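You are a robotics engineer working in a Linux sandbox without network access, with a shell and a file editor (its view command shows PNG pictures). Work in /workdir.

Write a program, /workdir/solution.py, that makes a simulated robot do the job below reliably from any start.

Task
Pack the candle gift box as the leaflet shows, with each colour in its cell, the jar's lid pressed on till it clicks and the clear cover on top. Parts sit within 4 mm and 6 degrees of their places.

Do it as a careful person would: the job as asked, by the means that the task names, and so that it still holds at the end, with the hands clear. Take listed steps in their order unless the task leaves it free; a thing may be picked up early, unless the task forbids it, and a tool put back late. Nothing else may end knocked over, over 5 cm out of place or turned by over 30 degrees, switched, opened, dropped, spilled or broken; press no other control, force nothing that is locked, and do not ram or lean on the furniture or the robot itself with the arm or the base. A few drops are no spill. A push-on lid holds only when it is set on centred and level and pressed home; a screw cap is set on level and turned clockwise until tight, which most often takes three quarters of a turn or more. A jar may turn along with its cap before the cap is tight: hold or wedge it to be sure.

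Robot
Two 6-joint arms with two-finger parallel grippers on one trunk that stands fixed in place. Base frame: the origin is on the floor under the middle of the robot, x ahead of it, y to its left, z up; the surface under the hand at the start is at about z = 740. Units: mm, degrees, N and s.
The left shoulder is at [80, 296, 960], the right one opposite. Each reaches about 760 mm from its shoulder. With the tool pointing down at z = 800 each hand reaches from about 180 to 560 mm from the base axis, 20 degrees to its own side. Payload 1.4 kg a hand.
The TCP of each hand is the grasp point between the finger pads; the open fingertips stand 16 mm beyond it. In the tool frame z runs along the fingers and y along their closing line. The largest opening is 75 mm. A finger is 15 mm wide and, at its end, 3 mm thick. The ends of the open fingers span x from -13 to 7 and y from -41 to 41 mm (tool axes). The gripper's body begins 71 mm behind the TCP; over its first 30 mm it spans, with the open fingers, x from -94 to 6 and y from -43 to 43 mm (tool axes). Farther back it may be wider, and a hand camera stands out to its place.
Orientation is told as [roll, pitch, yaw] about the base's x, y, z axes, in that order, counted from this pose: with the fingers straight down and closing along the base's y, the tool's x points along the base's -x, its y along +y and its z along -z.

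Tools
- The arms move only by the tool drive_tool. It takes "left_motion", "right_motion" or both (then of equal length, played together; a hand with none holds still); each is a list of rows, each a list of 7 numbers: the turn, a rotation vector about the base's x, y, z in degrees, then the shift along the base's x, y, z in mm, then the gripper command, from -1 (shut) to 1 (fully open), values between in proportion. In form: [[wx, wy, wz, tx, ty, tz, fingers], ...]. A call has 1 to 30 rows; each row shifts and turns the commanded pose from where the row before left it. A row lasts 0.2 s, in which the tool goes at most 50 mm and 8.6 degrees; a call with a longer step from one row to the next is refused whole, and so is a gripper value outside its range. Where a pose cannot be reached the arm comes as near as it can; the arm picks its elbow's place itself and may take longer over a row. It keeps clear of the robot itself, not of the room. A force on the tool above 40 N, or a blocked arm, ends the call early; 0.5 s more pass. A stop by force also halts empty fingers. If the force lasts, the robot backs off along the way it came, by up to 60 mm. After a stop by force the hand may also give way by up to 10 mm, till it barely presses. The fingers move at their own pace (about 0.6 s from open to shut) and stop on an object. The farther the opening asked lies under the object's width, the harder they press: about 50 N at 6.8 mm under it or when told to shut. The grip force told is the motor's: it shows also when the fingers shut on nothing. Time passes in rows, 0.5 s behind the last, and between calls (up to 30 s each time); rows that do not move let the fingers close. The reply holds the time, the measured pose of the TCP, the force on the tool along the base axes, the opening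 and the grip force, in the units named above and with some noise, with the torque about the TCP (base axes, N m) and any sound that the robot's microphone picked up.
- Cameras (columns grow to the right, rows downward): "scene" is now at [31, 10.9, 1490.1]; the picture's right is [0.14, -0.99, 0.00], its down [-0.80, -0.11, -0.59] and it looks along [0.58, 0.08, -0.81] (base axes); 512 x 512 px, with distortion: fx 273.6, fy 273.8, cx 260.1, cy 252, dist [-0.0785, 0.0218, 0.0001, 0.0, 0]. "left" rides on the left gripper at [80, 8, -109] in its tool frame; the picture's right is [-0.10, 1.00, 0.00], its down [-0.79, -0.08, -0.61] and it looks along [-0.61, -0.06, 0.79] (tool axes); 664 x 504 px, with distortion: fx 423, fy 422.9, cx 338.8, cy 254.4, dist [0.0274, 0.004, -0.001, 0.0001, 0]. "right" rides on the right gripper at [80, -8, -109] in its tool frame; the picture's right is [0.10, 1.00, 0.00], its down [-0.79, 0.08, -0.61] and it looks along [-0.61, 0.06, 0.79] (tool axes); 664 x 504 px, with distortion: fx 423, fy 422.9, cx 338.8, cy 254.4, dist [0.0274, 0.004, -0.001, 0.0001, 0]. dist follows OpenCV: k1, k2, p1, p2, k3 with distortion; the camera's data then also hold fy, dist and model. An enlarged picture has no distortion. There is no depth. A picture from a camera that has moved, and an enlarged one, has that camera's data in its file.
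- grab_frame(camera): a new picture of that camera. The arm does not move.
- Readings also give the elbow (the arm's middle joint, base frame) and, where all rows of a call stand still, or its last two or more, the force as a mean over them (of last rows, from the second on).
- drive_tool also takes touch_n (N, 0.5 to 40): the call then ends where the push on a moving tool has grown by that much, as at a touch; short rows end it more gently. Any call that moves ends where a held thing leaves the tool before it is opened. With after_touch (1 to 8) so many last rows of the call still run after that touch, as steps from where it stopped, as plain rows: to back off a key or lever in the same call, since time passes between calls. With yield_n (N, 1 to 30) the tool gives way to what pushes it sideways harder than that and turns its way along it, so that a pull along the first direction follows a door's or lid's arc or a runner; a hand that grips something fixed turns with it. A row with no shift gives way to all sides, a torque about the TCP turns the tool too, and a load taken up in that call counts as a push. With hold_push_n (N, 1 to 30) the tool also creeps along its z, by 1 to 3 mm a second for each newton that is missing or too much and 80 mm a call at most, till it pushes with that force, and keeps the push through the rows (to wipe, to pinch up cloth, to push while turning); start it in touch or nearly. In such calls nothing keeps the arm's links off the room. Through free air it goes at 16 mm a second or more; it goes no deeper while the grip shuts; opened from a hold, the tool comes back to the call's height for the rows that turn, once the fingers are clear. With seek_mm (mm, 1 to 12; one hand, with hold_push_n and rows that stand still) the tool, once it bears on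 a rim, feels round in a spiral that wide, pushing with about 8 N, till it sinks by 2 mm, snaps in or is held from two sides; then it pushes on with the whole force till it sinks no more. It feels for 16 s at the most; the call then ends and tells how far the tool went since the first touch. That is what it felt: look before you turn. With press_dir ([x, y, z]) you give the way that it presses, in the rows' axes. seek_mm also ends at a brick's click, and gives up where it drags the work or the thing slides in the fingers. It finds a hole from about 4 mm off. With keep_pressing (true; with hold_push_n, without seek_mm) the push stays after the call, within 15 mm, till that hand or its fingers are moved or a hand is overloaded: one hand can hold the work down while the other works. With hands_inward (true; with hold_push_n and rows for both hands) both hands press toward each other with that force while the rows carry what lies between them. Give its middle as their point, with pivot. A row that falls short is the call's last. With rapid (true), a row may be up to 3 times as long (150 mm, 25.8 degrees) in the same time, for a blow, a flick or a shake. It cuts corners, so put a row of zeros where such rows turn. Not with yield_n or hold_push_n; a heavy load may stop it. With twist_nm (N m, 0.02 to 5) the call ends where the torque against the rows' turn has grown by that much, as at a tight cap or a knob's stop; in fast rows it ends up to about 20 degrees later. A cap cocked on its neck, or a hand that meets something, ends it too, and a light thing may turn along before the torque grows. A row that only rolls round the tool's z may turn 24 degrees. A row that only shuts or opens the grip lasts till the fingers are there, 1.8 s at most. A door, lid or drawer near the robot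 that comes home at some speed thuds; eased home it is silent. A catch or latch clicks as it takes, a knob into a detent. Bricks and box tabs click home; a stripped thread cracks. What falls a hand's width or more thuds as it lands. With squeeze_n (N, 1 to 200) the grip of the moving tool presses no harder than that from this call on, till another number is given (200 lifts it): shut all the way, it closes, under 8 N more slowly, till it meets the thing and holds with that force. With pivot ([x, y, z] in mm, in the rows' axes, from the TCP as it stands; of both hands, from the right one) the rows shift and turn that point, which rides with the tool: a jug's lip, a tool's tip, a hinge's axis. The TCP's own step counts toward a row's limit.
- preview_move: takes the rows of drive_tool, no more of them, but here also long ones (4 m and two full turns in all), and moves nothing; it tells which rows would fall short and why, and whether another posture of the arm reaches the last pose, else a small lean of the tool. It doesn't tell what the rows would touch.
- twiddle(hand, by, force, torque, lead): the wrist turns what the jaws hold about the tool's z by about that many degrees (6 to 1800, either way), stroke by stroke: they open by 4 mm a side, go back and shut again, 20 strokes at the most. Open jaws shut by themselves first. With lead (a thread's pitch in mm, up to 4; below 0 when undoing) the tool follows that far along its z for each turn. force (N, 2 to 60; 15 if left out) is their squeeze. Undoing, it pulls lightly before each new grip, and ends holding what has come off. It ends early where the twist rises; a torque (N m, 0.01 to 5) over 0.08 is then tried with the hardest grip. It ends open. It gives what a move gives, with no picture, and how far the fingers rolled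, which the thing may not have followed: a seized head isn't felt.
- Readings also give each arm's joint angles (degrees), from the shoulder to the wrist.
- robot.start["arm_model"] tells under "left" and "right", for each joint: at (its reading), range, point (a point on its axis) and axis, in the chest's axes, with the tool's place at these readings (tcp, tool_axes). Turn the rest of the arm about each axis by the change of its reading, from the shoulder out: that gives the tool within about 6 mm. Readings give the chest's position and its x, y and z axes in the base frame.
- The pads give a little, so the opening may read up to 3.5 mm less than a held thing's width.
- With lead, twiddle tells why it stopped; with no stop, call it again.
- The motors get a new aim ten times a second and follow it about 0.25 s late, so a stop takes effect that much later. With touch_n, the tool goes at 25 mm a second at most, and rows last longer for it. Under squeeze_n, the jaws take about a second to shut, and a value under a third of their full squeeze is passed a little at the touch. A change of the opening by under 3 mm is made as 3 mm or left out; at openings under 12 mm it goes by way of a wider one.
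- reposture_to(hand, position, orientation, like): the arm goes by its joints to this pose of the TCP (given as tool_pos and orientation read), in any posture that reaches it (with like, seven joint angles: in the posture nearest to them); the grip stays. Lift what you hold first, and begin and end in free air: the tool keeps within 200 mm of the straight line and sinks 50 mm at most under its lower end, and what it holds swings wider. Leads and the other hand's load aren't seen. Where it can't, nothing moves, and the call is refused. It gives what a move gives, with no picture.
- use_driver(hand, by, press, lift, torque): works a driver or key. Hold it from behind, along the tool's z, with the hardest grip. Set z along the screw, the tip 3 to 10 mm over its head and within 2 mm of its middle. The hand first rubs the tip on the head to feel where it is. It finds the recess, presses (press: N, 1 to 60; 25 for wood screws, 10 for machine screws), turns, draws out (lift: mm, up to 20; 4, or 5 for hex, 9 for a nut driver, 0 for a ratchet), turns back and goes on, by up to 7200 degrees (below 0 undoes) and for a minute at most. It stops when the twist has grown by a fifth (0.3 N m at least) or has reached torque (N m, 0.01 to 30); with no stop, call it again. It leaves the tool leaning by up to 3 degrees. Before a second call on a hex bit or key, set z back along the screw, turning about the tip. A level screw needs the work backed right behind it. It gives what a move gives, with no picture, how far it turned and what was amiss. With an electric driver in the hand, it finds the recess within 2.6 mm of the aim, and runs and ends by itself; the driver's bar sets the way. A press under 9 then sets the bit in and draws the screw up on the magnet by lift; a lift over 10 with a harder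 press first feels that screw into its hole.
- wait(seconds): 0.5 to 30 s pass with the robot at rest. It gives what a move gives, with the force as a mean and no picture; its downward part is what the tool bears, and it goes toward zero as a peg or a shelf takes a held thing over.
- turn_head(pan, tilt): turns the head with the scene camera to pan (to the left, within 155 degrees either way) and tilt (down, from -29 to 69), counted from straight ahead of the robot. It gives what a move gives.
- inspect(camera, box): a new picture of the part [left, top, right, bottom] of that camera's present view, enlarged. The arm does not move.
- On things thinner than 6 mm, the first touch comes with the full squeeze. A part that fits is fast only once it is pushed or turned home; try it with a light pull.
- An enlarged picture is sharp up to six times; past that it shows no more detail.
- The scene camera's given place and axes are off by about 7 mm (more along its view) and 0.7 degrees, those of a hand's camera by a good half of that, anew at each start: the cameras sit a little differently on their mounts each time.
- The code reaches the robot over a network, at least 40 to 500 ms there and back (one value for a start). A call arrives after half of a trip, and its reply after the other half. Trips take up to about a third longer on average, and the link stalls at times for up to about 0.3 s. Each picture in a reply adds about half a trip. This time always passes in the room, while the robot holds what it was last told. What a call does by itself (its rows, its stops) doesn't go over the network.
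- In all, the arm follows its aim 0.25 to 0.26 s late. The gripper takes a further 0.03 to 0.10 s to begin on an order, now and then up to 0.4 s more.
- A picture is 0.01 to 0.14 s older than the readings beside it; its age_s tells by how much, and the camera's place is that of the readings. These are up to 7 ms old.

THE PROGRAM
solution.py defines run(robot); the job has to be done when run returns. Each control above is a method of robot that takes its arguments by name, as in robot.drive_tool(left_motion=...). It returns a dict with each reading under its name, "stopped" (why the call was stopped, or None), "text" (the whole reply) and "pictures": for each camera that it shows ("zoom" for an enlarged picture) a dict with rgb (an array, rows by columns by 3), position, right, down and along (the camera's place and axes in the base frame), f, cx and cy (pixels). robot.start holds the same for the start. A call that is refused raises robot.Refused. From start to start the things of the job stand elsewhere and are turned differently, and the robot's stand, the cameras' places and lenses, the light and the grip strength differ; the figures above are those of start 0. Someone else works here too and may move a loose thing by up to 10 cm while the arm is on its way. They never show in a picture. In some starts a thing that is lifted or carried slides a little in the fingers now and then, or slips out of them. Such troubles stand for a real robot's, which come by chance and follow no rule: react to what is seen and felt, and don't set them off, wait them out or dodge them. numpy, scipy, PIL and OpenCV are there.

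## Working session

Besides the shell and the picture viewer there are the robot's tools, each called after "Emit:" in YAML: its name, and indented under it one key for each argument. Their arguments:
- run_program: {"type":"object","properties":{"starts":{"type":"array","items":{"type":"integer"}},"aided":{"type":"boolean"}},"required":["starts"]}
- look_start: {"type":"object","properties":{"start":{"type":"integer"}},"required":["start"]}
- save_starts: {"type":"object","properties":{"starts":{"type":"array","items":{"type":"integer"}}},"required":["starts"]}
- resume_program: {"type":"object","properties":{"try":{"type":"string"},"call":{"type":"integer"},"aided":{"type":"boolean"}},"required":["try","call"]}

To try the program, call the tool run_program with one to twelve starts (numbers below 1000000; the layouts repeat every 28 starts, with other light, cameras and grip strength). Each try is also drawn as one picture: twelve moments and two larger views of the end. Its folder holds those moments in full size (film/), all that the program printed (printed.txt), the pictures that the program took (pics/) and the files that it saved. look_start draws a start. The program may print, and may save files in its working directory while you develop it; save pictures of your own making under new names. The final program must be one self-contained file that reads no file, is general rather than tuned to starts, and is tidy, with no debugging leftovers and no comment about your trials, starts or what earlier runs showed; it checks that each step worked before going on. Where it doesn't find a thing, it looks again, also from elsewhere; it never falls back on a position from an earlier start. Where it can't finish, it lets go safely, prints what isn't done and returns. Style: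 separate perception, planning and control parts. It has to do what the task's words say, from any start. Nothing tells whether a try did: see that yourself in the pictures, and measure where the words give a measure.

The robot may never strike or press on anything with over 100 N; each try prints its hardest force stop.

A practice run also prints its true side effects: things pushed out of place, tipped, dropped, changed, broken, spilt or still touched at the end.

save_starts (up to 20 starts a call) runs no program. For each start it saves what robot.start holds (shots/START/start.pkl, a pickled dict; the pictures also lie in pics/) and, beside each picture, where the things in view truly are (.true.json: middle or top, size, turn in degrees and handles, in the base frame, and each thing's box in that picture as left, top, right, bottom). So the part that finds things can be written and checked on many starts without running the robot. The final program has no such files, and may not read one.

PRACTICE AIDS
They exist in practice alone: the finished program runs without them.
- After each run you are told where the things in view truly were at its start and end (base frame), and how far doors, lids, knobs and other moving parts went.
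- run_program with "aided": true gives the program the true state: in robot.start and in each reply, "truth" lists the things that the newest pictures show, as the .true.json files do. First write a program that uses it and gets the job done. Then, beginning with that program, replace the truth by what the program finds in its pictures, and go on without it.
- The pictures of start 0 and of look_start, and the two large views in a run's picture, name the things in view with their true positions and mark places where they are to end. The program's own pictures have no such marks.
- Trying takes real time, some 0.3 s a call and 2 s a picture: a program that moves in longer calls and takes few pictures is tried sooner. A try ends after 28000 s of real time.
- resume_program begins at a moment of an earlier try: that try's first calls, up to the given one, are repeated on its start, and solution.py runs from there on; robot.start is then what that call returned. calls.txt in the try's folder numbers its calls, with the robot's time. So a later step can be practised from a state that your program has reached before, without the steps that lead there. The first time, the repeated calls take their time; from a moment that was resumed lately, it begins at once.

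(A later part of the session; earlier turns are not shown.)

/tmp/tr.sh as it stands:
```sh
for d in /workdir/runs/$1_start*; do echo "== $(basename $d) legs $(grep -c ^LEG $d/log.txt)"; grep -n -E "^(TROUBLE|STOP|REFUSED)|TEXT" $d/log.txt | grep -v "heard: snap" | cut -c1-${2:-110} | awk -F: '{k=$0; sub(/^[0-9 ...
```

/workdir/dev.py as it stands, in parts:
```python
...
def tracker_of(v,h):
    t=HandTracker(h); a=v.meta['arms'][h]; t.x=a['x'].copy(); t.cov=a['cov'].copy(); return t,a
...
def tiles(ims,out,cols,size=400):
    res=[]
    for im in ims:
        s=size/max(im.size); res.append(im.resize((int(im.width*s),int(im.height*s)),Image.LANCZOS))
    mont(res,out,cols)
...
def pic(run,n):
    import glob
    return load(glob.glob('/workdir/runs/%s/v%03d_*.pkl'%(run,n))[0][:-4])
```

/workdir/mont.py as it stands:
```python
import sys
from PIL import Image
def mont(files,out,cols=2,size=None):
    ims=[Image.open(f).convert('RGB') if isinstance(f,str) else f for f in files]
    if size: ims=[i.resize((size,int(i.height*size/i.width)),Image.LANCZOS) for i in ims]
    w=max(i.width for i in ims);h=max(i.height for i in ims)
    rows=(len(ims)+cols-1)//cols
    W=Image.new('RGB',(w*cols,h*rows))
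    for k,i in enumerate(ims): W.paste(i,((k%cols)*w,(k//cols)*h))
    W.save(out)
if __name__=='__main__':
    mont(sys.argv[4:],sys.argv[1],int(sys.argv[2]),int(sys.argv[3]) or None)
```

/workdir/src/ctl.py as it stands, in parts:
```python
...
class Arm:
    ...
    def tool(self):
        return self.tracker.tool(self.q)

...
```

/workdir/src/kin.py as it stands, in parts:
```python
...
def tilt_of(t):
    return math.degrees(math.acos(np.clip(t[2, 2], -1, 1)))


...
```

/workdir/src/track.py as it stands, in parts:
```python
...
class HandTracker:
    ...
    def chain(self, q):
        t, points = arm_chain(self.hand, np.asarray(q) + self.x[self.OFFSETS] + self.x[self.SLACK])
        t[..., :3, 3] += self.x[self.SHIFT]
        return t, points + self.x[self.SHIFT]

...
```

Emit:
run_program:
  starts: [3,5,7,10,11,12,13,14,15,17,18,19]
  aided: true

```text
start 3: the program ran to its end; ended at 811 s after 480 calls; force stops 0; side effects: none; picture: runs/022_start3/film.png
truly, at the start (base frame, mm): short card divider middle [483.0, 195.0, 766.0], turned 0.0 degrees; short card divider middle [483.0, 162.0, 766.0], turned 0.0 degrees; long card divider middle [483.0, 129.0, 766.0], turned 0.0 degrees; long card divider middle [483.0, 96.0, 766.0], turned 0.0 degrees; pink tulip gift candle middle [410.0, -185.0, 776.0], turned -39.0 degrees; pink tulip gift candle middle [275.0, -100.0, 767.0], turned -166.0 degrees; green tulip gift candle middle [280.0, -199.0, 767.0], turned -152.0 degrees; green tulip gift candle middle [349.0, -277.0, 776.0], turned 22.0 degrees; orange tulip gift candle middle [456.0, -418.0, 776.0], turned -90.0 degrees; orange tulip gift candle middle [381.0, -438.0, 776.0], turned -56.0 degrees; blue tulip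 gift candle middle [277.0, -398.0, 767.0], turned -153.0 degrees; blue tulip gift candle middle [514.0, -305.0, 776.0], turned 112.0 degrees; white jar candle middle [438.0, -261.0, 773.0], turned -90.0 degrees; clear box cover middle [481.0, 360.0, 794.0], turned 157.0 degrees; wooden jar lid middle [542.0, -413.0, 757.0], turned 131.0 degrees
truly, at the end (base frame, mm): short card divider middle [451.0, -37.0, 771.0], turned -90.0 degrees; short card divider middle [513.0, -37.0, 771.0], turned -90.0 degrees; long card divider middle [482.0, -66.0, 771.0], turned 0.0 degrees; long card divider middle [481.0, -8.0, 771.0], turned 0.0 degrees; pink tulip gift candle middle [544.0, -95.0, 781.0], turned -31.0 degrees; pink tulip gift candle middle [422.0, 21.0, 781.0], turned -150.0 degrees; green tulip gift candle middle [422.0, -35.0, 781.0], turned 150.0 degrees; green tulip gift candle middle [543.0, -37.0, 781.0], turned 90.0 degrees; orange tulip gift candle middle [544.0, 20.0, 781.0], turned -30.0 degrees; orange tulip gift candle middle [421.0, -93.0, 781.0], turned 30.0 degrees; blue tulip gift candle middle [483.0, -93.0, 781.0], turned -31.0 degrees; blue tulip gift candle middle [483.0, 21.0, 781.0], turned 150.0 degrees; white jar candle middle [483.0, -37.0, 778.0], turned -50.0 degrees; clear box cover middle [483.0, -38.0, 799.0], turned 90.0 degrees; wooden jar lid middle [483.0, -37.0, 804.0], turned 171.0 degrees
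The gift box is packed.

start 5: the program ran to its end; ended at 1041 s after 552 calls; force stops 0; side effects: none; picture: runs/022_start5/film.png
truly, at the start (base frame, mm): short card divider middle [433.0, 295.0, 766.0], turned 0.0 degrees; short card divider middle [433.0, 262.0, 766.0], turned 0.0 degrees; long card divider middle [433.0, 229.0, 766.0], turned 0.0 degrees; long card divider middle [433.0, 196.0, 766.0], turned 0.0 degrees; pink tulip gift candle middle [256.0, 20.0, 776.0], turned -33.0 degrees; pink tulip gift candle middle [433.0, -251.0, 776.0], turned 87.0 degrees; green tulip gift candle middle [371.0, -77.0, 776.0], turned 167.0 degrees; green tulip gift candle middle [294.0, -404.0, 759.0], turned 7.0 degrees; orange tulip gift candle middle [469.0, -405.0, 759.0], turned -159.0 degrees; orange tulip gift candle middle [226.0, -112.0, 767.0], turned -14.0 degrees; blue tulip gift candle middle [319.0, -203.0, 776.0], turned -139.0 degrees; blue tulip gift candle middle [509.0, -284.0, 776.0], turned -69.0 degrees; white jar candle middle [460.0, -115.0, 773.0], turned -62.0 degrees; clear box cover middle [358.0, 432.0, 794.0], turned 169.0 degrees; wooden jar lid middle [229.0, -202.0, 749.0], turned 112.0 degrees; gift box board middle [398.0, 90.0, 751.0], turned -90.0 degrees
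truly, at the end (base frame, mm): short card divider middle [403.0, 66.0, 771.0], turned -90.0 degrees; short card divider middle [465.0, 66.0, 771.0], turned -90.0 degrees; long card divider middle [434.0, 37.0, 771.0], turned 0.0 degrees; long card divider middle [434.0, 94.0, 771.0], turned 0.0 degrees; pink tulip gift candle middle [373.0, 122.0, 781.0], turned -30.0 degrees; pink tulip gift candle middle [496.0, 8.0, 781.0], turned 90.0 degrees; green tulip gift candle middle [496.0, 67.0, 781.0], turned 150.0 degrees; green tulip gift candle middle [372.0, 65.0, 781.0], turned 151.0 degrees; orange tulip gift candle middle [372.0, 7.0, 781.0], turned 31.0 degrees; orange tulip gift candle middle [496.0, 123.0, 781.0], turned 30.0 degrees; blue tulip gift candle middle [435.0, 6.0, 781.0], turned -29.0 degrees; blue tulip gift candle middle [433.0, 125.0, 781.0], turned -29.0 degrees; white jar candle middle [435.0, 65.0, 778.0], turned -42.0 degrees; clear box cover middle [435.0, 66.0, 799.0], turned 90.0 degrees; wooden jar lid middle [435.0, 65.0, 804.0], turned 94.0 degrees
The gift box is packed.

start 7: the program ran to its end; ended at 1290 s after 700 calls; force stops 0; side effects: none; picture: runs/022_start7/film.png
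truly, at the start (base frame, mm): short card divider middle [533.0, 195.0, 766.0], turned 0.0 degrees; short card divider middle [533.0, 162.0, 766.0], turned 0.0 degrees; long card divider middle [533.0, 129.0, 766.0], turned 0.0 degrees; long card divider middle [533.0, 96.0, 766.0], turned 0.0 degrees; pink tulip gift candle middle [402.0, -408.0, 776.0], turned -2.0 degrees; pink tulip gift candle middle [509.0, -266.0, 776.0], turned -6.0 degrees; green tulip gift candle middle [407.0, -249.0, 776.0], turned 135.0 degrees; green tulip gift candle middle [547.0, -448.0, 776.0], turned 177.0 degrees; orange tulip gift candle middle [559.0, -367.0, 776.0], turned 75.0 degrees; orange tulip gift candle middle [332.0, -262.0, 767.0], turned 160.0 degrees; blue tulip gift candle middle [440.0, -330.0, 776.0], turned 62.0 degrees; blue tulip gift candle middle [384.0, -46.0, 776.0], turned -52.0 degrees; white jar candle middle [369.0, -165.0, 773.0], turned -21.0 degrees; clear box cover middle [573.0, 318.0, 794.0], turned -179.0 degrees; shallow pink gift box middle [533.0, -35.0, 768.0], turned -90.0 degrees; gift box board middle [498.0, -10.0, 751.0], turned -90.0 degrees
truly, at the end (base frame, mm): short card divider middle [499.0, -33.0, 771.0], turned -90.0 degrees; short card divider middle [561.0, -33.0, 771.0], turned -90.0 degrees; long card divider middle [530.0, -4.0, 771.0], turned 0.0 degrees; long card divider middle [530.0, -63.0, 771.0], turned 0.0 degrees; pink tulip gift candle middle [470.0, 24.0, 781.0], turned 90.0 degrees; pink tulip gift candle middle [591.0, -91.0, 781.0], turned 30.0 degrees; green tulip gift candle middle [592.0, -34.0, 781.0], turned 150.0 degrees; green tulip gift candle middle [468.0, -35.0, 781.0], turned -90.0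 degrees; orange tulip gift candle middle [591.0, 24.0, 781.0], turned 90.0 degrees; orange tulip gift candle middle [469.0, -92.0, 781.0], turned -148.0 degrees; blue tulip gift candle middle [532.0, -92.0, 781.0], turned 90.0 degrees; blue tulip gift candle middle [532.0, 23.0, 781.0], turned -30.0 degrees; white jar candle middle [530.0, -34.0, 778.0], turned 0.0 degrees; clear box cover middle [531.0, -33.0, 799.0], turned 90.0 degrees; wooden jar lid middle [530.0, -34.0, 804.0], turned 5.0 degrees
The gift box is packed.

start 10: the program ran to its end; ended at 961 s after 529 calls; force stops 0; side effects: none; picture: runs/022_start10/film.png
truly, at the start (base frame, mm): short card divider middle [483.0, 245.0, 766.0], turned 0.0 degrees; short card divider middle [483.0, 212.0, 766.0], turned 0.0 degrees; long card divider middle [483.0, 179.0, 766.0], turned 0.0 degrees; long card divider middle [483.0, 146.0, 766.0], turned 0.0 degrees; pink tulip gift candle middle [334.0, -111.0, 776.0], turned -65.0 degrees; pink tulip gift candle middle [370.0, -352.0, 776.0], turned 106.0 degrees; green tulip gift candle middle [278.0, -376.0, 767.0], turned -12.0 degrees; green tulip gift candle middle [594.0, -352.0, 776.0], turned -17.0 degrees; orange tulip gift candle middle [427.0, -271.0, 776.0], turned 56.0 degrees; orange tulip gift candle middle [440.0, -149.0, 776.0], turned 165.0 degrees; blue tulip gift candle middle [331.0, -226.0, 776.0], turned -47.0 degrees; blue tulip gift candle middle [518.0, -135.0, 776.0], turned -90.0 degrees; white jar candle middle [519.0, -202.0, 773.0], turned -39.0 degrees; clear box cover middle [419.0, 445.0, 794.0], turned 144.0 degrees; wooden jar lid middle [482.0, -355.0, 757.0], turned 49.0 degrees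; shallow pink gift box middle [483.0, 15.0, 768.0], turned -90.0 degrees
truly, at the end (base frame, mm): short card divider middle [449.0, 17.0, 771.0], turned -90.0 degrees; short card divider middle [511.0, 17.0, 771.0], turned -90.0 degrees; long card divider middle [480.0, -12.0, 771.0], turned 0.0 degrees; long card divider middle [480.0, 46.0, 771.0], turned 0.0 degrees; pink tulip gift candle middle [543.0, -40.0, 781.0], turned -90.0 degrees; pink tulip gift candle middle [419.0, 75.0, 781.0], turned 152.0 degrees; green tulip gift candle middle [419.0, 18.0, 781.0], turned -29.0 degrees; green tulip gift candle middle [542.0, 17.0, 781.0], turned 30.0 degrees; orange tulip gift candle middle [418.0, -40.0, 781.0], turned 90.0 degrees; orange tulip gift candle middle [543.0, 75.0, 781.0], turned 150.0 degrees; blue tulip gift candle middle [480.0, -42.0, 781.0], turned -29.0 degrees; blue tulip gift candle middle [481.0, 78.0, 781.0], turned -30.0 degrees; white jar candle middle [482.0, 18.0, 778.0], turned 0.0 degrees; clear box cover middle [481.0, 18.0, 799.0], turned 90.0 degrees; wooden jar lid middle [482.0, 18.0, 804.0], turned 98.0 degrees
The gift box is packed.

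start 11: the program ran to its end; ended at 1285 s after 637 calls; force stops 0; side effects: none; picture: runs/022_start11/film.png
truly, at the start (base frame, mm): short card divider middle [533.0, 295.0, 766.0], turned 0.0 degrees; short card divider middle [533.0, 262.0, 766.0], turned 0.0 degrees; long card divider middle [533.0, 229.0, 766.0], turned 0.0 degrees; pink tulip gift candle middle [391.0, -124.0, 776.0], turned -121.0 degrees; pink tulip gift candle middle [568.0, -161.0, 776.0], turned -90.0 degrees; green tulip gift candle middle [440.0, -321.0, 776.0], turned -42.0 degrees; green tulip gift candle middle [448.0, -238.0, 776.0], turned -164.0 degrees; orange tulip gift candle middle [568.0, -237.0, 776.0], turned -90.0 degrees; orange tulip gift candle middle [544.0, -305.0, 776.0], turned -87.0 degrees; blue tulip gift candle middle [363.0, -241.0, 776.0], turned 43.0 degrees; blue tulip gift candle middle [554.0, -94.0, 776.0], turned 168.0 degrees; white jar candle middle [473.0, -141.0, 773.0], turned 149.0 degrees; clear box cover middle [542.0, 453.0, 794.0], turned 60.0 degrees; wooden jar lid middle [657.0, -273.0, 754.0], turned 47.0 degrees; gift box board middle [498.0, 90.0, 751.0], turned -90.0 degrees; shallow pink gift box middle [533.0, 65.0, 768.0], turned -90.0 degrees
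truly, at the end (base frame, mm): short card divider middle [498.0, 66.0, 771.0], turned -90.0 degrees; short card divider middle [560.0, 66.0, 771.0], turned -90.0 degrees; long card divider middle [529.0, 36.0, 771.0], turned -1.0 degrees; long card divider middle [529.0, 95.0, 771.0], turned 0.0 degrees; pink tulip gift candle middle [590.0, 7.0, 781.0], turned -91.0 degrees; pink tulip gift candle middle [469.0, 125.0, 781.0], turned -28.0 degrees; green tulip gift candle middle [467.0, 67.0, 781.0], turned 30.0 degrees; green tulip gift candle middle [591.0, 65.0, 781.0], turned -151.0 degrees; orange tulip gift candle middle [588.0, 124.0, 781.0], turned -29.0 degrees; orange tulip gift candle middle [469.0, 8.0, 781.0], turned -30.0 degrees; blue tulip gift candle middle [530.0, 121.0, 781.0], turned 29.0 degrees; blue tulip gift candle middle [530.0, 7.0, 781.0], turned -150.0 degrees; white jar candle middle [529.0, 63.0, 778.0], turned 178.0 degrees; clear box cover middle [529.0, 64.0, 799.0], turned -90.0 degrees; wooden jar lid middle [529.0, 63.0, 804.0], turned 95.0 degrees
The gift box is packed.

start 12: the program ran to its end; ended at 1286 s after 697 calls; force stops 0; side effects: none; picture: runs/022_start12/film.png
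truly, at the start (base frame, mm): short card divider middle [533.0, 195.0, 766.0], turned 0.0 degrees; short card divider middle [533.0, 162.0, 766.0], turned 0.0 degrees; long card divider middle [533.0, 129.0, 766.0], turned 0.0 degrees; long card divider middle [533.0, 96.0, 766.0], turned 0.0 degrees; pink tulip gift candle middle [368.0, -185.0, 776.0], turned 4.0 degrees; pink tulip gift candle middle [499.0, -182.0, 776.0], turned 16.0 degrees; green tulip gift candle middle [394.0, -422.0, 776.0], turned 73.0 degrees; green tulip gift candle middle [454.0, -333.0, 776.0], turned 92.0 degrees; orange tulip gift candle middle [378.0, -339.0, 776.0], turned 93.0 degrees; orange tulip gift candle middle [354.0, -264.0, 776.0], turned 41.0 degrees; blue tulip gift candle middle [704.0, -367.0, 759.0], turned -91.0 degrees; blue tulip gift candle middle [379.0, -100.0, 776.0], turned -79.0 degrees; white jar candle middle [508.0, -261.0, 773.0], turned 41.0 degrees; clear box cover middle [440.0, 353.0, 794.0], turned -29.0 degrees; shallow pink gift box middle [533.0, -35.0, 768.0], turned -90.0 degrees; gift box board middle [498.0, -10.0, 751.0], turned -90.0 degrees
truly, at the end (base frame, mm): short card divider middle [499.0, -37.0, 771.0], turned -90.0 degrees; short card divider middle [562.0, -37.0, 771.0], turned -90.0 degrees; long card divider middle [531.0, -8.0, 771.0], turned 0.0 degrees; long card divider middle [530.0, -66.0, 771.0], turned 0.0 degrees; pink tulip gift candle middle [469.0, 22.0, 781.0], turned 30.0 degrees; pink tulip gift candle middle [594.0, -95.0, 781.0], turned 30.0 degrees; green tulip gift candle middle [468.0, -37.0, 781.0], turned 150.0 degrees; green tulip gift candle middle [593.0, -37.0, 781.0], turned 150.0 degrees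; orange tulip gift candle middle [593.0, 23.0, 781.0], turned 146.0 degrees; orange tulip gift candle middle [468.0, -94.0, 781.0], turned 90.0 degrees; blue tulip gift candle middle [728.0, -329.0, 760.0], turned -121.0 degrees; blue tulip gift candle middle [531.0, 21.0, 781.0], turned -90.0 degrees; white jar candle middle [531.0, -36.0, 778.0], turned 81.0 degrees; clear box cover middle [440.0, 353.0, 794.0], turned -29.0 degrees; wooden jar lid middle [531.0, -36.0, 804.0], turned -51.0 degrees
Stopped: the part for the next place cannot be found or reached.
Not in place: blue tulip, cover

start 13: the program ran to its end; ended at 1187 s after 572 calls; force stops 0; side effects: none; picture: runs/022_start13/film.png
truly, at the start (base frame, mm): short card divider middle [483.0, 345.0, 766.0], turned 0.0 degrees; short card divider middle [483.0, 312.0, 766.0], turned 0.0 degrees; long card divider middle [483.0, 279.0, 766.0], turned 0.0 degrees; long card divider middle [483.0, 246.0, 766.0], turned 0.0 degrees; pink tulip gift candle middle [335.0, -67.0, 776.0], turned -17.0 degrees; pink tulip gift candle middle [440.0, -57.0, 776.0], turned 86.0 degrees; green tulip gift candle middle [664.0, -214.0, 759.0], turned -90.0 degrees; green tulip gift candle middle [526.0, -198.0, 776.0], turned 125.0 degrees; orange tulip gift candle middle [514.0, -364.0, 759.0], turned 150.0 degrees; orange tulip gift candle middle [321.0, 100.0, 776.0], turned 10.0 degrees; blue tulip gift candle middle [329.0, -143.0, 776.0], turned -35.0 degrees; blue tulip gift candle middle [518.0, -35.0, 776.0], turned -90.0 degrees; white jar candle middle [315.0, -239.0, 773.0], turned -102.0 degrees; clear box cover middle [416.0, 512.0, 794.0], turned 136.0 degrees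; wooden jar lid middle [443.0, -306.0, 755.0], turned -45.0 degrees; shallow pink gift box middle [483.0, 115.0, 768.0], turned -90.0 degrees
truly, at the end (base frame, mm): short card divider middle [450.0, 115.0, 771.0], turned -90.0 degrees; short card divider middle [512.0, 115.0, 771.0], turned -90.0 degrees; long card divider middle [480.0, 86.0, 771.0], turned 0.0 degrees; long card divider middle [481.0, 145.0, 771.0], turned 0.0 degrees; pink tulip gift candle middle [418.0, 174.0, 781.0], turned -30.0 degrees; pink tulip gift candle middle [544.0, 54.0, 781.0], turned 89.0 degrees; green tulip gift candle middle [419.0, 115.0, 781.0], turned -91.0 degrees; green tulip gift candle middle [544.0, 113.0, 781.0], turned 150.0 degrees; orange tulip gift candle middle [420.0, 58.0, 781.0], turned -91.0 degrees; orange tulip gift candle middle [543.0, 173.0, 781.0], turned 28.0 degrees; blue tulip gift candle middle [481.0, 173.0, 781.0], turned -31.0 degrees; blue tulip gift candle middle [482.0, 56.0, 781.0], turned -91.0 degrees; white jar candle middle [481.0, 115.0, 778.0], turned -92.0 degrees; clear box cover middle [482.0, 113.0, 799.0], turned 90.0 degrees; wooden jar lid middle [481.0, 115.0, 804.0], turned 142.0 degrees
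The gift box is packed.

start 14: the program ran to its end; ended at 909 s after 526 calls; force stops 0; side effects: none; picture: runs/022_start14/film.png
truly, at the start (base frame, mm): short card divider middle [483.0, 145.0, 766.0], turned 0.0 degrees; short card divider middle [483.0, 112.0, 766.0], turned 0.0 degrees; long card divider middle [483.0, 79.0, 766.0], turned 0.0 degrees; long card divider middle [483.0, 46.0, 766.0], turned 0.0 degrees; pink tulip gift candle middle [446.0, -559.0, 759.0], turned -2.0 degrees; pink tulip gift candle middle [396.0, -410.0, 776.0], turned 6.0 degrees; green tulip gift candle middle [330.0, -313.0, 776.0], turned 18.0 degrees; green tulip gift candle middle [302.0, -148.0, 776.0], turned -56.0 degrees; orange tulip gift candle middle [360.0, -485.0, 776.0], turned 156.0 degrees; orange tulip gift candle middle [274.0, -419.0, 767.0], turned -20.0 degrees; blue tulip gift candle middle [492.0, -241.0, 776.0], turned -170.0 degrees; white jar candle middle [333.0, -54.0, 773.0], turned 164.0 degrees; clear box cover middle [474.0, 352.0, 794.0], turned -178.0 degrees; wooden jar lid middle [512.0, -419.0, 757.0], turned -67.0 degrees; shallow pink gift box middle [483.0, -85.0, 768.0], turned -90.0 degrees; gift box board middle [448.0, -60.0, 751.0], turned -90.0 degrees
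truly, at the end (base frame, mm): short card divider middle [512.0, -86.0, 771.0], turned -89.0 degrees; short card divider middle [450.0, -86.0, 771.0], turned -89.0 degrees; long card divider middle [480.0, -58.0, 771.0], turned 0.0 degrees; long card divider middle [481.0, -115.0, 771.0], turned 0.0 degrees; pink tulip gift candle middle [419.0, -26.0, 781.0], turned 151.0 degrees; pink tulip gift candle middle [546.0, -143.0, 781.0], turned 91.0 degrees; green tulip gift candle middle [420.0, -85.0, 781.0], turned -149.0 degrees; green tulip gift candle middle [543.0, -83.0, 781.0], turned -89.0 degrees; orange tulip gift candle middle [544.0, -25.0, 781.0], turned -150.0 degrees; orange tulip gift candle middle [419.0, -145.0, 781.0], turned 90.0 degrees; blue tulip gift candle middle [483.0, -145.0, 781.0], turned 150.0 degrees; blue tulip gift candle middle [481.0, -26.0, 781.0], turned -149.0 degrees; white jar candle middle [481.0, -85.0, 778.0], turned 176.0 degrees; clear box cover middle [482.0, -87.0, 799.0], turned 91.0 degrees; wooden jar lid middle [481.0, -85.0, 804.0], turned -26.0 degrees
The gift box is packed.

start 15: the program ran to its end; ended at 915 s after 496 calls; force stops 0; side effects: none; picture: runs/022_start15/film.png
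truly, at the start (base frame, mm): short card divider middle [433.0, 145.0, 766.0], turned 0.0 degrees; short card divider middle [433.0, 112.0, 766.0], turned 0.0 degrees; long card divider middle [433.0, 79.0, 766.0], turned 0.0 degrees; long card divider middle [433.0, 46.0, 766.0], turned 0.0 degrees; pink tulip gift candle middle [283.0, -197.0, 776.0], turned 42.0 degrees; pink tulip gift candle middle [466.0, -417.0, 776.0], turned -178.0 degrees; green tulip gift candle middle [365.0, -298.0, 776.0], turned 34.0 degrees; green tulip gift candle middle [228.0, -275.0, 767.0], turned -62.0 degrees; orange tulip gift candle middle [610.0, -434.0, 760.0], turned -86.0 degrees; orange tulip gift candle middle [276.0, -478.0, 776.0], turned -8.0 degrees; blue tulip gift candle middle [384.0, -386.0, 776.0], turned 118.0 degrees; blue tulip gift candle middle [468.0, -235.0, 776.0], turned -90.0 degrees; white jar candle middle [461.0, -492.0, 773.0], turned 123.0 degrees; clear box cover middle [472.0, 309.0, 794.0], turned -117.0 degrees; wooden jar lid middle [388.0, -492.0, 757.0], turned 178.0 degrees; gift box board middle [398.0, -60.0, 751.0], turned -90.0 degrees
truly, at the end (base frame, mm): short card divider middle [461.0, -83.0, 771.0], turned -90.0 degrees; short card divider middle [399.0, -83.0, 771.0], turned -90.0 degrees; long card divider middle [430.0, -53.0, 771.0], turned 0.0 degrees; long card divider middle [431.0, -111.0, 771.0], turned 0.0 degrees; pink tulip gift candle middle [492.0, -140.0, 781.0], turned 151.0 degrees; pink tulip gift candle middle [370.0, -23.0, 781.0], turned -90.0 degrees; green tulip gift candle middle [494.0, -84.0, 781.0], turned 90.0 degrees; green tulip gift candle middle [369.0, -82.0, 781.0], turned 29.0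 degrees; orange tulip gift candle middle [348.0, -447.0, 776.0], turned -162.0 degrees; orange tulip gift candle middle [494.0, -22.0, 781.0], turned 150.0 degrees; blue tulip gift candle middle [432.0, -140.0, 781.0], turned -150.0 degrees; blue tulip gift candle middle [430.0, -22.0, 781.0], turned -29.0 degrees; white jar candle middle [431.0, -82.0, 778.0], turned -166.0 degrees; clear box cover middle [472.0, 309.0, 794.0], turned -117.0 degrees; wooden jar lid middle [431.0, -82.0, 804.0], turned -122.0 degrees
Stopped: there is no place for the orange tulip.
Not in place: short divider, orange tulip, cover

start 17: the program ran to its end; ended at 900 s after 480 calls; force stops 0; side effects: none; picture: runs/022_start17/film.png
truly, at the start (base frame, mm): short card divider middle [483.0, 245.0, 766.0], turned 0.0 degrees; short card divider middle [483.0, 212.0, 766.0], turned 0.0 degrees; long card divider middle [483.0, 179.0, 766.0], turned 0.0 degrees; long card divider middle [483.0, 146.0, 766.0], turned 0.0 degrees; pink tulip gift candle middle [366.0, -191.0, 776.0], turned 67.0 degrees; pink tulip gift candle middle [414.0, -351.0, 776.0], turned 7.0 degrees; green tulip gift candle middle [319.0, -17.0, 776.0], turned -81.0 degrees; green tulip gift candle middle [312.0, -84.0, 776.0], turned -69.0 degrees; orange tulip gift candle middle [467.0, -285.0, 776.0], turned -66.0 degrees; orange tulip gift candle middle [339.0, -398.0, 776.0], turned -39.0 degrees; blue tulip gift candle middle [348.0, -325.0, 776.0], turned 92.0 degrees; blue tulip gift candle middle [443.0, -196.0, 776.0], turned 99.0 degrees; white jar candle middle [272.0, -184.0, 768.0], turned 116.0 degrees; clear box cover middle [531.0, 406.0, 794.0], turned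 -27.0 degrees; wooden jar lid middle [543.0, -389.0, 757.0], turned -132.0 degrees; shallow pink gift box middle [483.0, 15.0, 768.0], turned -90.0 degrees
truly, at the end (base frame, mm): short card divider middle [512.0, 16.0, 771.0], turned -90.0 degrees; short card divider middle [450.0, 16.0, 771.0], turned -90.0 degrees; long card divider middle [481.0, -14.0, 771.0], turned 0.0 degrees; long card divider middle [480.0, 45.0, 771.0], turned 0.0 degrees; pink tulip gift candle middle [542.0, -41.0, 781.0], turned 90.0 degrees; pink tulip gift candle middle [421.0, 74.0, 781.0], turned 89.0 degrees; green tulip gift candle middle [544.0, 17.0, 781.0], turned -91.0 degrees; green tulip gift candle middle [419.0, 17.0, 781.0], turned -28.0 degrees; orange tulip gift candle middle [419.0, -41.0, 781.0], turned -30.0 degrees; orange tulip gift candle middle [543.0, 73.0, 781.0], turned 30.0 degrees; blue tulip gift candle middle [483.0, -44.0, 781.0], turned 151.0 degrees; blue tulip gift candle middle [482.0, 76.0, 781.0], turned 150.0 degrees; white jar candle middle [482.0, 15.0, 778.0], turned 140.0 degrees; clear box cover middle [482.0, 15.0, 799.0], turned -90.0 degrees; wooden jar lid middle [482.0, 15.0, 804.0], turned -91.0 degrees
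The gift box is packed.

start 18: the program ran to its end; ended at 768 s after 443 calls; force stops 0; side effects: none; picture: runs/022_start18/film.png
truly, at the start (base frame, mm): short card divider middle [433.0, 345.0, 766.0], turned 0.0 degrees; short card divider middle [433.0, 312.0, 766.0], turned 0.0 degrees; long card divider middle [433.0, 279.0, 766.0], turned 0.0 degrees; long card divider middle [433.0, 246.0, 766.0], turned 0.0 degrees; pink tulip gift candle middle [270.0, 177.0, 776.0], turned 57.0 degrees; pink tulip gift candle middle [469.0, -154.0, 776.0], turned 148.0 degrees; green tulip gift candle middle [460.0, -294.0, 776.0], turned 53.0 degrees; green tulip gift candle middle [250.0, -261.0, 776.0], turned 85.0 degrees; orange tulip gift candle middle [361.0, -220.0, 776.0], turned 103.0 degrees; orange tulip gift candle middle [291.0, -110.0, 776.0], turned -59.0 degrees; blue tulip gift candle middle [253.0, 73.0, 776.0], turned -1.0 degrees; blue tulip gift candle middle [385.0, -37.0, 776.0], turned 26.0 degrees; white jar candle middle [367.0, -134.0, 773.0], turned -142.0 degrees; clear box cover middle [407.0, 497.0, 794.0], turned -138.0 degrees; wooden jar lid middle [547.0, -224.0, 757.0], turned -38.0 degrees; shallow pink gift box middle [433.0, 115.0, 768.0], turned -90.0 degrees
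truly, at the end (base frame, mm): short card divider middle [401.0, 116.0, 771.0], turned -90.0 degrees; short card divider middle [463.0, 116.0, 771.0], turned -90.0 degrees; long card divider middle [432.0, 87.0, 771.0], turned 0.0 degrees; long card divider middle [433.0, 145.0, 771.0], turned 0.0 degrees; pink tulip gift candle middle [495.0, 60.0, 781.0], turned -30.0 degrees; pink tulip gift candle middle [371.0, 174.0, 781.0], turned -150.0 degrees; green tulip gift candle middle [494.0, 115.0, 781.0], turned 90.0 degrees; green tulip gift candle middle [370.0, 117.0, 781.0], turned -150.0 degrees; orange tulip gift candle middle [372.0, 59.0, 781.0], turned 150.0 degrees; orange tulip gift candle middle [492.0, 174.0, 781.0], turned -30.0 degrees; blue tulip gift candle middle [434.0, 59.0, 781.0], turned -91.0 degrees; blue tulip gift candle middle [431.0, 175.0, 781.0], turned 26.0 degrees; white jar candle middle [432.0, 117.0, 778.0], turned -142.0 degrees; clear box cover middle [433.0, 115.0, 799.0], turned 90.0 degrees; wooden jar lid middle [432.0, 117.0, 804.0], turned 3.0 degrees
The gift box is packed.

start 19: the program ran to its end; ended at 974 s after 560 calls; force stops 0; side effects: none; picture: runs/022_start19/film.png
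truly, at the start (base frame, mm): short card divider middle [583.0, 295.0, 766.0], turned 0.0 degrees; short card divider middle [583.0, 262.0, 766.0], turned 0.0 degrees; long card divider middle [583.0, 229.0, 766.0], turned 0.0 degrees; long card divider middle [583.0, 196.0, 766.0], turned 0.0 degrees; pink tulip gift candle middle [407.0, -59.0, 776.0], turned -55.0 degrees; pink tulip gift candle middle [487.0, -93.0, 776.0], turned 2.0 degrees; green tulip gift candle middle [516.0, -236.0, 776.0], turned -4.0 degrees; green tulip gift candle middle [460.0, -334.0, 776.0], turned 15.0 degrees; orange tulip gift candle middle [531.0, -299.0, 776.0], turned 162.0 degrees; orange tulip gift candle middle [436.0, 105.0, 776.0], turned 142.0 degrees; blue tulip gift candle middle [541.0, -158.0, 776.0], turned 66.0 degrees; blue tulip gift candle middle [412.0, -135.0, 776.0], turned 37.0 degrees; white jar candle middle [373.0, -243.0, 768.0], turned 134.0 degrees; clear box cover middle [680.0, 452.0, 792.0], turned 5.0 degrees; wooden jar lid middle [642.0, -327.0, 757.0], turned 16.0 degrees
truly, at the end (base frame, mm): short card divider middle [517.0, 69.0, 771.0], turned -89.0 degrees; short card divider middle [579.0, 70.0, 771.0], turned -89.0 degrees; long card divider middle [549.0, 41.0, 771.0], turned 1.0 degrees; long card divider middle [548.0, 99.0, 771.0], turned 1.0 degrees; pink tulip gift candle middle [610.0, 14.0, 781.0], turned -29.0 degrees; pink tulip gift candle middle [484.0, 128.0, 781.0], turned 151.0 degrees; green tulip gift candle middle [487.0, 69.0, 781.0], turned 31.0 degrees; green tulip gift candle middle [611.0, 68.0, 781.0], turned 31.0 degrees; orange tulip gift candle middle [489.0, 10.0, 781.0], turned -149.0 degrees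; orange tulip gift candle middle [609.0, 131.0, 781.0], turned 152.0 degrees; blue tulip gift candle middle [550.0, 11.0, 781.0], turned 91.0 degrees; blue tulip gift candle middle [547.0, 130.0, 781.0], turned 31.0 degrees; white jar candle middle [550.0, 70.0, 778.0], turned 152.0 degrees; clear box cover middle [547.0, 69.0, 799.0], turned -89.0 degrees; wooden jar lid middle [550.0, 70.0, 804.0], turned 27.0 degrees
The gift box is packed.
```

```bash
cd /workdir; bash /tmp/tr.sh 022 90 14 | grep -v -E "held thing left|STOP stopped"
```

```text
== 022_start10 legs 18
406:TROUBLE the pink tulip slipped out
632:TROUBLE the cover slipped out
== 022_start11 legs 22
386:TROUBLE the orange tulip slipped out
765:TROUBLE the cover slipped out
== 022_start12 legs 14
475:TROUBLE the blue tulip slipped out
584:TROUBLE the part for the next place cannot be found or reached
     x11
== 022_start13 legs 22
48:TROUBLE the right hand cannot make out where it is
639:TROUBLE the orange tulip slipped out
== 022_start14 legs 19
380:TROUBLE the green tulip is not where it was
== 022_start15 legs 14
569:TROUBLE the orange tulip does not go into its place
     x3
603:TROUBLE the orange tulip has shifted in the fingers
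608:TROUBLE there is no place for the orange tulip
     x8
628:      TEXT heard: thud
== 022_start17 legs 15
== 022_start18 legs 16
227:TROUBLE the jar slipped out
== 022_start19 legs 19
451:TROUBLE the pink tulip is not where it was
== 022_start3 legs 15
== 022_start5 legs 19
== 022_start7 legs 19
238:TROUBLE the long divider does not go into its place
382:TROUBLE the orange tulip slipped out
532:TROUBLE the blue tulip slipped out
801:TROUBLE the cover does not go into its place
     x2
848:STOP None ['right hand out of reach, approached as far as the arm can: row 19 (row 19:
849:TROUBLE the right hand was stopped: out of reach
```

```bash
cd /workdir; n=$(grep -n "^LEG.*blue tulip" runs/022_start12/log.txt | sed -n 2p | cut -d: -f1); grep -n -E "^LEG.*blue|blue tulip \[" runs/022_start12/log.txt | cut -c1-140; grep -n -E "^LEG|TROUBLE|SURVEY|short divider \[" runs/022_start15/log.txt | tail -32 | cut -c1-130
```

```text
15:      blue tulip [ 144.59 -331.53    8.41] tilt 84.7 yaw 68.3 share 0.61
16:      blue tulip [-153.8   -65.25   -0.01] tilt 0.2 yaw -17.6 share 0.70
94:      blue tulip [ 145.82 -330.87    8.43] tilt 84.7 yaw 68.6 share 0.64
150:      blue tulip [ 146.58 -329.75    8.45] tilt 84.8 yaw 68.9 share 0.62
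151:      blue tulip [-152.75  -64.48   -0.02] tilt 0.2 yaw -17.7 share 0.72
256:      blue tulip [-151.24  -63.6    -0.01] tilt 0.2 yaw -18.0 share 0.71
424:LEG 330 blue tulip left cost 13 [ 373.97 -101.12  776.  ] -> [524.94  21.08 754.  ] [ 0.34 -0.26 -0.9 ]
454:      blue tulip [ 0.51 57.92  5.  ] tilt 0.0 yaw -30.0 share 0.75
455:LEG 577 blue tulip right cost 68 [ 700.24 -367.08  759.89] -> [379.4   22.23 766.59] [ 0.68 -0.02 -0.73]
479:      blue tulip [ 218.9  -311.62    7.66] tilt 84.2 yaw -142.7 share 0.69
464:SURVEY 14 box [439.29 -83.69] -0.17
466:LEG 615 blue tulip right cost 11 [ 391.22 -386.73  775.99] -> [ 439.13 -141.69  754.  ] [ 0.13 -0.12 -0.98]
491:SURVEY 14 box [439.3  -83.68] -0.17
493:LEG 657 pink tulip right cost 9 [ 473.25 -418.15  775.99] -> [377.46 -25.51 754.  ] [ 0.24 -0.19 -0.95]
521:SURVEY 14 box [439.32 -83.68] -0.17
523:LEG 702 green tulip right cost 13 [ 235.63 -274.67  766.97] -> [377.32 -83.49 754.  ] [-0.15 -0.08 -0.98]
547:SURVEY 14 box [439.32 -83.69] -0.17
549:LEG 745 orange tulip right cost 54 [ 618.2  -438.09  759.7 ] -> [295.6  243.28 766.1 ] [ 0.69 -0.03 -0.72]
569:TROUBLE the orange tulip does not go into its place
573:SURVEY 13 box [439.33 -83.65] -0.17
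582:TROUBLE the orange tulip does not go into its place
586:SURVEY 13 box [439.33 -83.63] -0.18
587:      short divider [29.08  0.76  7.92] tilt 0.9 yaw 90.5 share 0.68
595:TROUBLE the orange tulip does not go into its place
599:SURVEY 13 box [439.35 -83.61] -0.18
600:      short divider [28.31  0.86  9.18] tilt 1.2 yaw 90.7 share 0.70
603:TROUBLE the orange tulip has shifted in the fingers
607:SURVEY 13 box [439.34 -83.6 ] -0.18
608:TROUBLE there is no place for the orange tulip
610:SURVEY 13 box [439.34 -83.6 ] -0.18
611:TROUBLE there is no place for the orange tulip
613:SURVEY 13 box [439.34 -83.61] -0.18
614:TROUBLE there is no place for the orange tulip
616:SURVEY 13 box [439.34 -83.6 ] -0.18
617:TROUBLE there is no place for the orange tulip
619:SURVEY 13 box [439.34 -83.6 ] -0.18
620:TROUBLE there is no place for the orange tulip
622:SURVEY 13 box [439.34 -83.61] -0.18
623:TROUBLE there is no place for the orange tulip
625:SURVEY 13 box [439.34 -83.6 ] -0.18
626:TROUBLE there is no place for the orange tulip
627:TROUBLE there is no place for the orange tulip
```

```bash
cd /workdir; sed -n 549,582p runs/022_start15/log.txt | grep -v " step" | cut -c1-140; echo; sed -n 455,476p runs/022_start12/log.txt | grep -v " step" | cut -c1-140
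```

```text
LEG 745 orange tulip right cost 54 [ 618.2  -438.09  759.7 ] -> [295.6  243.28 766.1 ] [ 0.69 -0.03 -0.72]
   travel right lack -1.0 36
   sight v123 orange tulip score 40 share 0.48 surprise 1.6 [ 2.48  1.34 -0.38 -5.09 -2.5   1.64]
      settle 0 [ 0.21  0.02 -0.02 -0.42 -0.8  -0.98]
   sight v124 orange tulip score 50 share 0.46 surprise 1.1 [ 1.42 -1.64  2.45 -1.5  -0.17 -0.43]
      settle 3 [-0.27 -0.78 -0.   -0.21  0.05  0.8 ]
   gripped 40.6 [-0.34 -0.87 -0.06  0.08 -0.46  0.91]
   rise [ 0.31  0.9  -0.02 -3.55  1.03 42.34]
   travel right lack -1.0 59
   load v125 None score 33 share 0.46 surprise 0.4 [-0.13  3.67 -0.65  3.33 -0.18 -2.96]
      settle 2 [ 0.01 -0.08 -0.18 -0.5   0.02 -1.52]
   lower -1
   push [-0. -0. -1.] 0.0 [ -0.82   0.27   0.01  -1.54  -3.34 -10.01] [-0.3 -3.   1.8]
   push [-0. -0. -1.] 10.0 [-2.08  0.82 -0.05 -2.99 -7.41 -8.56] [-0.3 -1.9  3.5]
   push [-0. -0. -1.] 18.6 [-2.51  0.99 -0.1  -4.04 -9.32 -7.91] [-1.4 -3.   3.4]
TROUBLE the orange tulip does not go into its place
   rise [-0.91  0.47  0.08 -1.25 -2.31 70.22]
   travel right lack -4.1 45
   box v126 score 384 share 0.83 [0.   0.01 0.04]
SURVEY 13 box [439.33 -83.65] -0.17
   travel right lack -1.0 78
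   load v129 None score 32 share 0.43 surprise 0.2 [-0.01  1.16 -0.12 -0.2  -0.15  0.02]
      settle 1 [ 0.32  0.15  0.37 -1.1   0.41 -2.69]
   lower -1
   push [-0. -0. -1.] 0.0 [-0.68  0.22  0.06 -2.12 -2.48 -9.8 ] [-1.7 -2.1  0.7]
   push [-0. -0. -1.] 9.8 [-1.88  0.74 -0.06 -3.39 -6.79 -8.49] [-2.  -1.8  2. ]
   push [-0. -0. -1.] 18.3 [ -2.94   1.14  -0.18  -4.55 -10.74  -7.27] [-2.3 -4.9  3.7]
TROUBLE the orange tulip does not go into its place

LEG 577 blue tulip right cost 68 [ 700.24 -367.08  759.89] -> [379.4   22.23 766.59] [ 0.68 -0.02 -0.73]
   travel right lack -1.0 46
   sight v102 blue tulip score 46 share 0.53 surprise 0.6 [ 1.4   0.49  2.36 -2.02 -1.45  1.5 ]
      settle 0 [ 0.06 -0.54  0.04  1.22 -0.36  3.37]
   sight v103 blue tulip score 32 share 0.33 surprise 0.5 [ 1.23 -1.24  0.63 -0.51  0.55 -0.72]
      settle 8 [-0.31 -2.63 -0.18  4.85 -0.33  6.28]
   gripped 40.0 [-0.3  -2.58 -0.18  4.7  -0.33  6.38]
   rise [ 0.34  2.24 -0.01 -7.89  0.99 34.54]
   travel right lack -1.0 53
STOP stopped in row 6 (right hand): the held thing left the tool; the commanded pose is now the measured one [] [ 41.07  35.58 102.14  11.82
TROUBLE the right hand was stopped: stopped in row 6 (right hand): the held thing left the tool; the commanded pose is now the measured one
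   rise [-0.06 -1.21  0.08  3.12  0.98 23.99]
TROUBLE the blue tulip slipped out
   travel right lack -12.0 47
```

```bash
cd /workdir; ls runs/022_start15/film | head -20; python3 - <<'E'
import sys; sys.path.insert(0,'/workdir')
from dev import *
v=pic('022_start15',125); a=v.meta['arms']['right']; t,_=tracker_of(v,'right'); print(a['q'],t.tool(a['q']),t.chain(a['q'])[1], tilt_of(t.tool(a['q'])@a['load'][2]),(t.tool(a['q'])@a['load'][2]@[0,0,27,1]))
print([(x['name'],x['centre'],x['tilt']) for x in v.meta['truth']])
ims=[Image.fromarray(pic('022_start15',n).rgb) for n in (124,125,126)]
import glob
ims+=[Image.open(f).convert('RGB') for f in sorted(glob.glob('runs/022_start15/film/*'))[9:10]]
tiles(ims,'/tmp/m.png',2,560)
E
```

```text
00_0s.png
01_36s.png
02_76s.png
03_113s.png
04_159s.png
05_224s.png
06_280s.png
07_390s.png
08_546s.png
09_677s.png
10_799s.png
11_915s.png
[ 65.57  61.25  55.77  23.44  74.02 -16.46] [[ -0.04  -1.     0.01 294.71]
 [ -0.74   0.04   0.68 275.39]
 [ -0.68   0.02  -0.74 819.89]
 [  0.     0.     0.     1.  ]] [[  71.19 -280.01  963.1 ]
 [ 169.74  -69.79 1088.77]
 [ 273.74  152.03 1028.68]
 [ 293.96  195.17  972.06]] 84.52047231780115 [294.42 270.73 813.26   1.  ]
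[('short card divider', [461.0, -83.0, 771.0], 0), ('short card divider', [399.0, -83.0, 771.0], 0), ('long card divider', [430.0, -54.0, 771.0], 180), ('long card divider', [431.0, -111.0, 771.0], 180), ('pink tulip gift candle', [492.0, -140.0, 781.0], 0), ('pink tulip gift candle', [370.0, -23.0, 781.0], 0), ('green tulip gift candle', [494.0, -84.0, 781.0], 0), ('green tulip gift candle', [369.0, -83.0, 781.0], 0), ('orange tulip gift candle', [281.0, 271.0, 803.0], 85), ('orange tulip gift candle', [494.0, -22.0, 781.0], 0), ('blue tulip gift candle', [432.0, -140.0, 781.0], 0), ('blue tulip gift candle', [430.0, -22.0, 781.0], 0), ('white jar candle', [431.0, -82.0, 778.0], 0), ('clear box cover', [472.0, 309.0, 794.0], 0), ('wooden jar lid', [431.0, -82.0, 804.0], 0), ('gift box board', [398.0, -60.0, 751.0], 0)]
```

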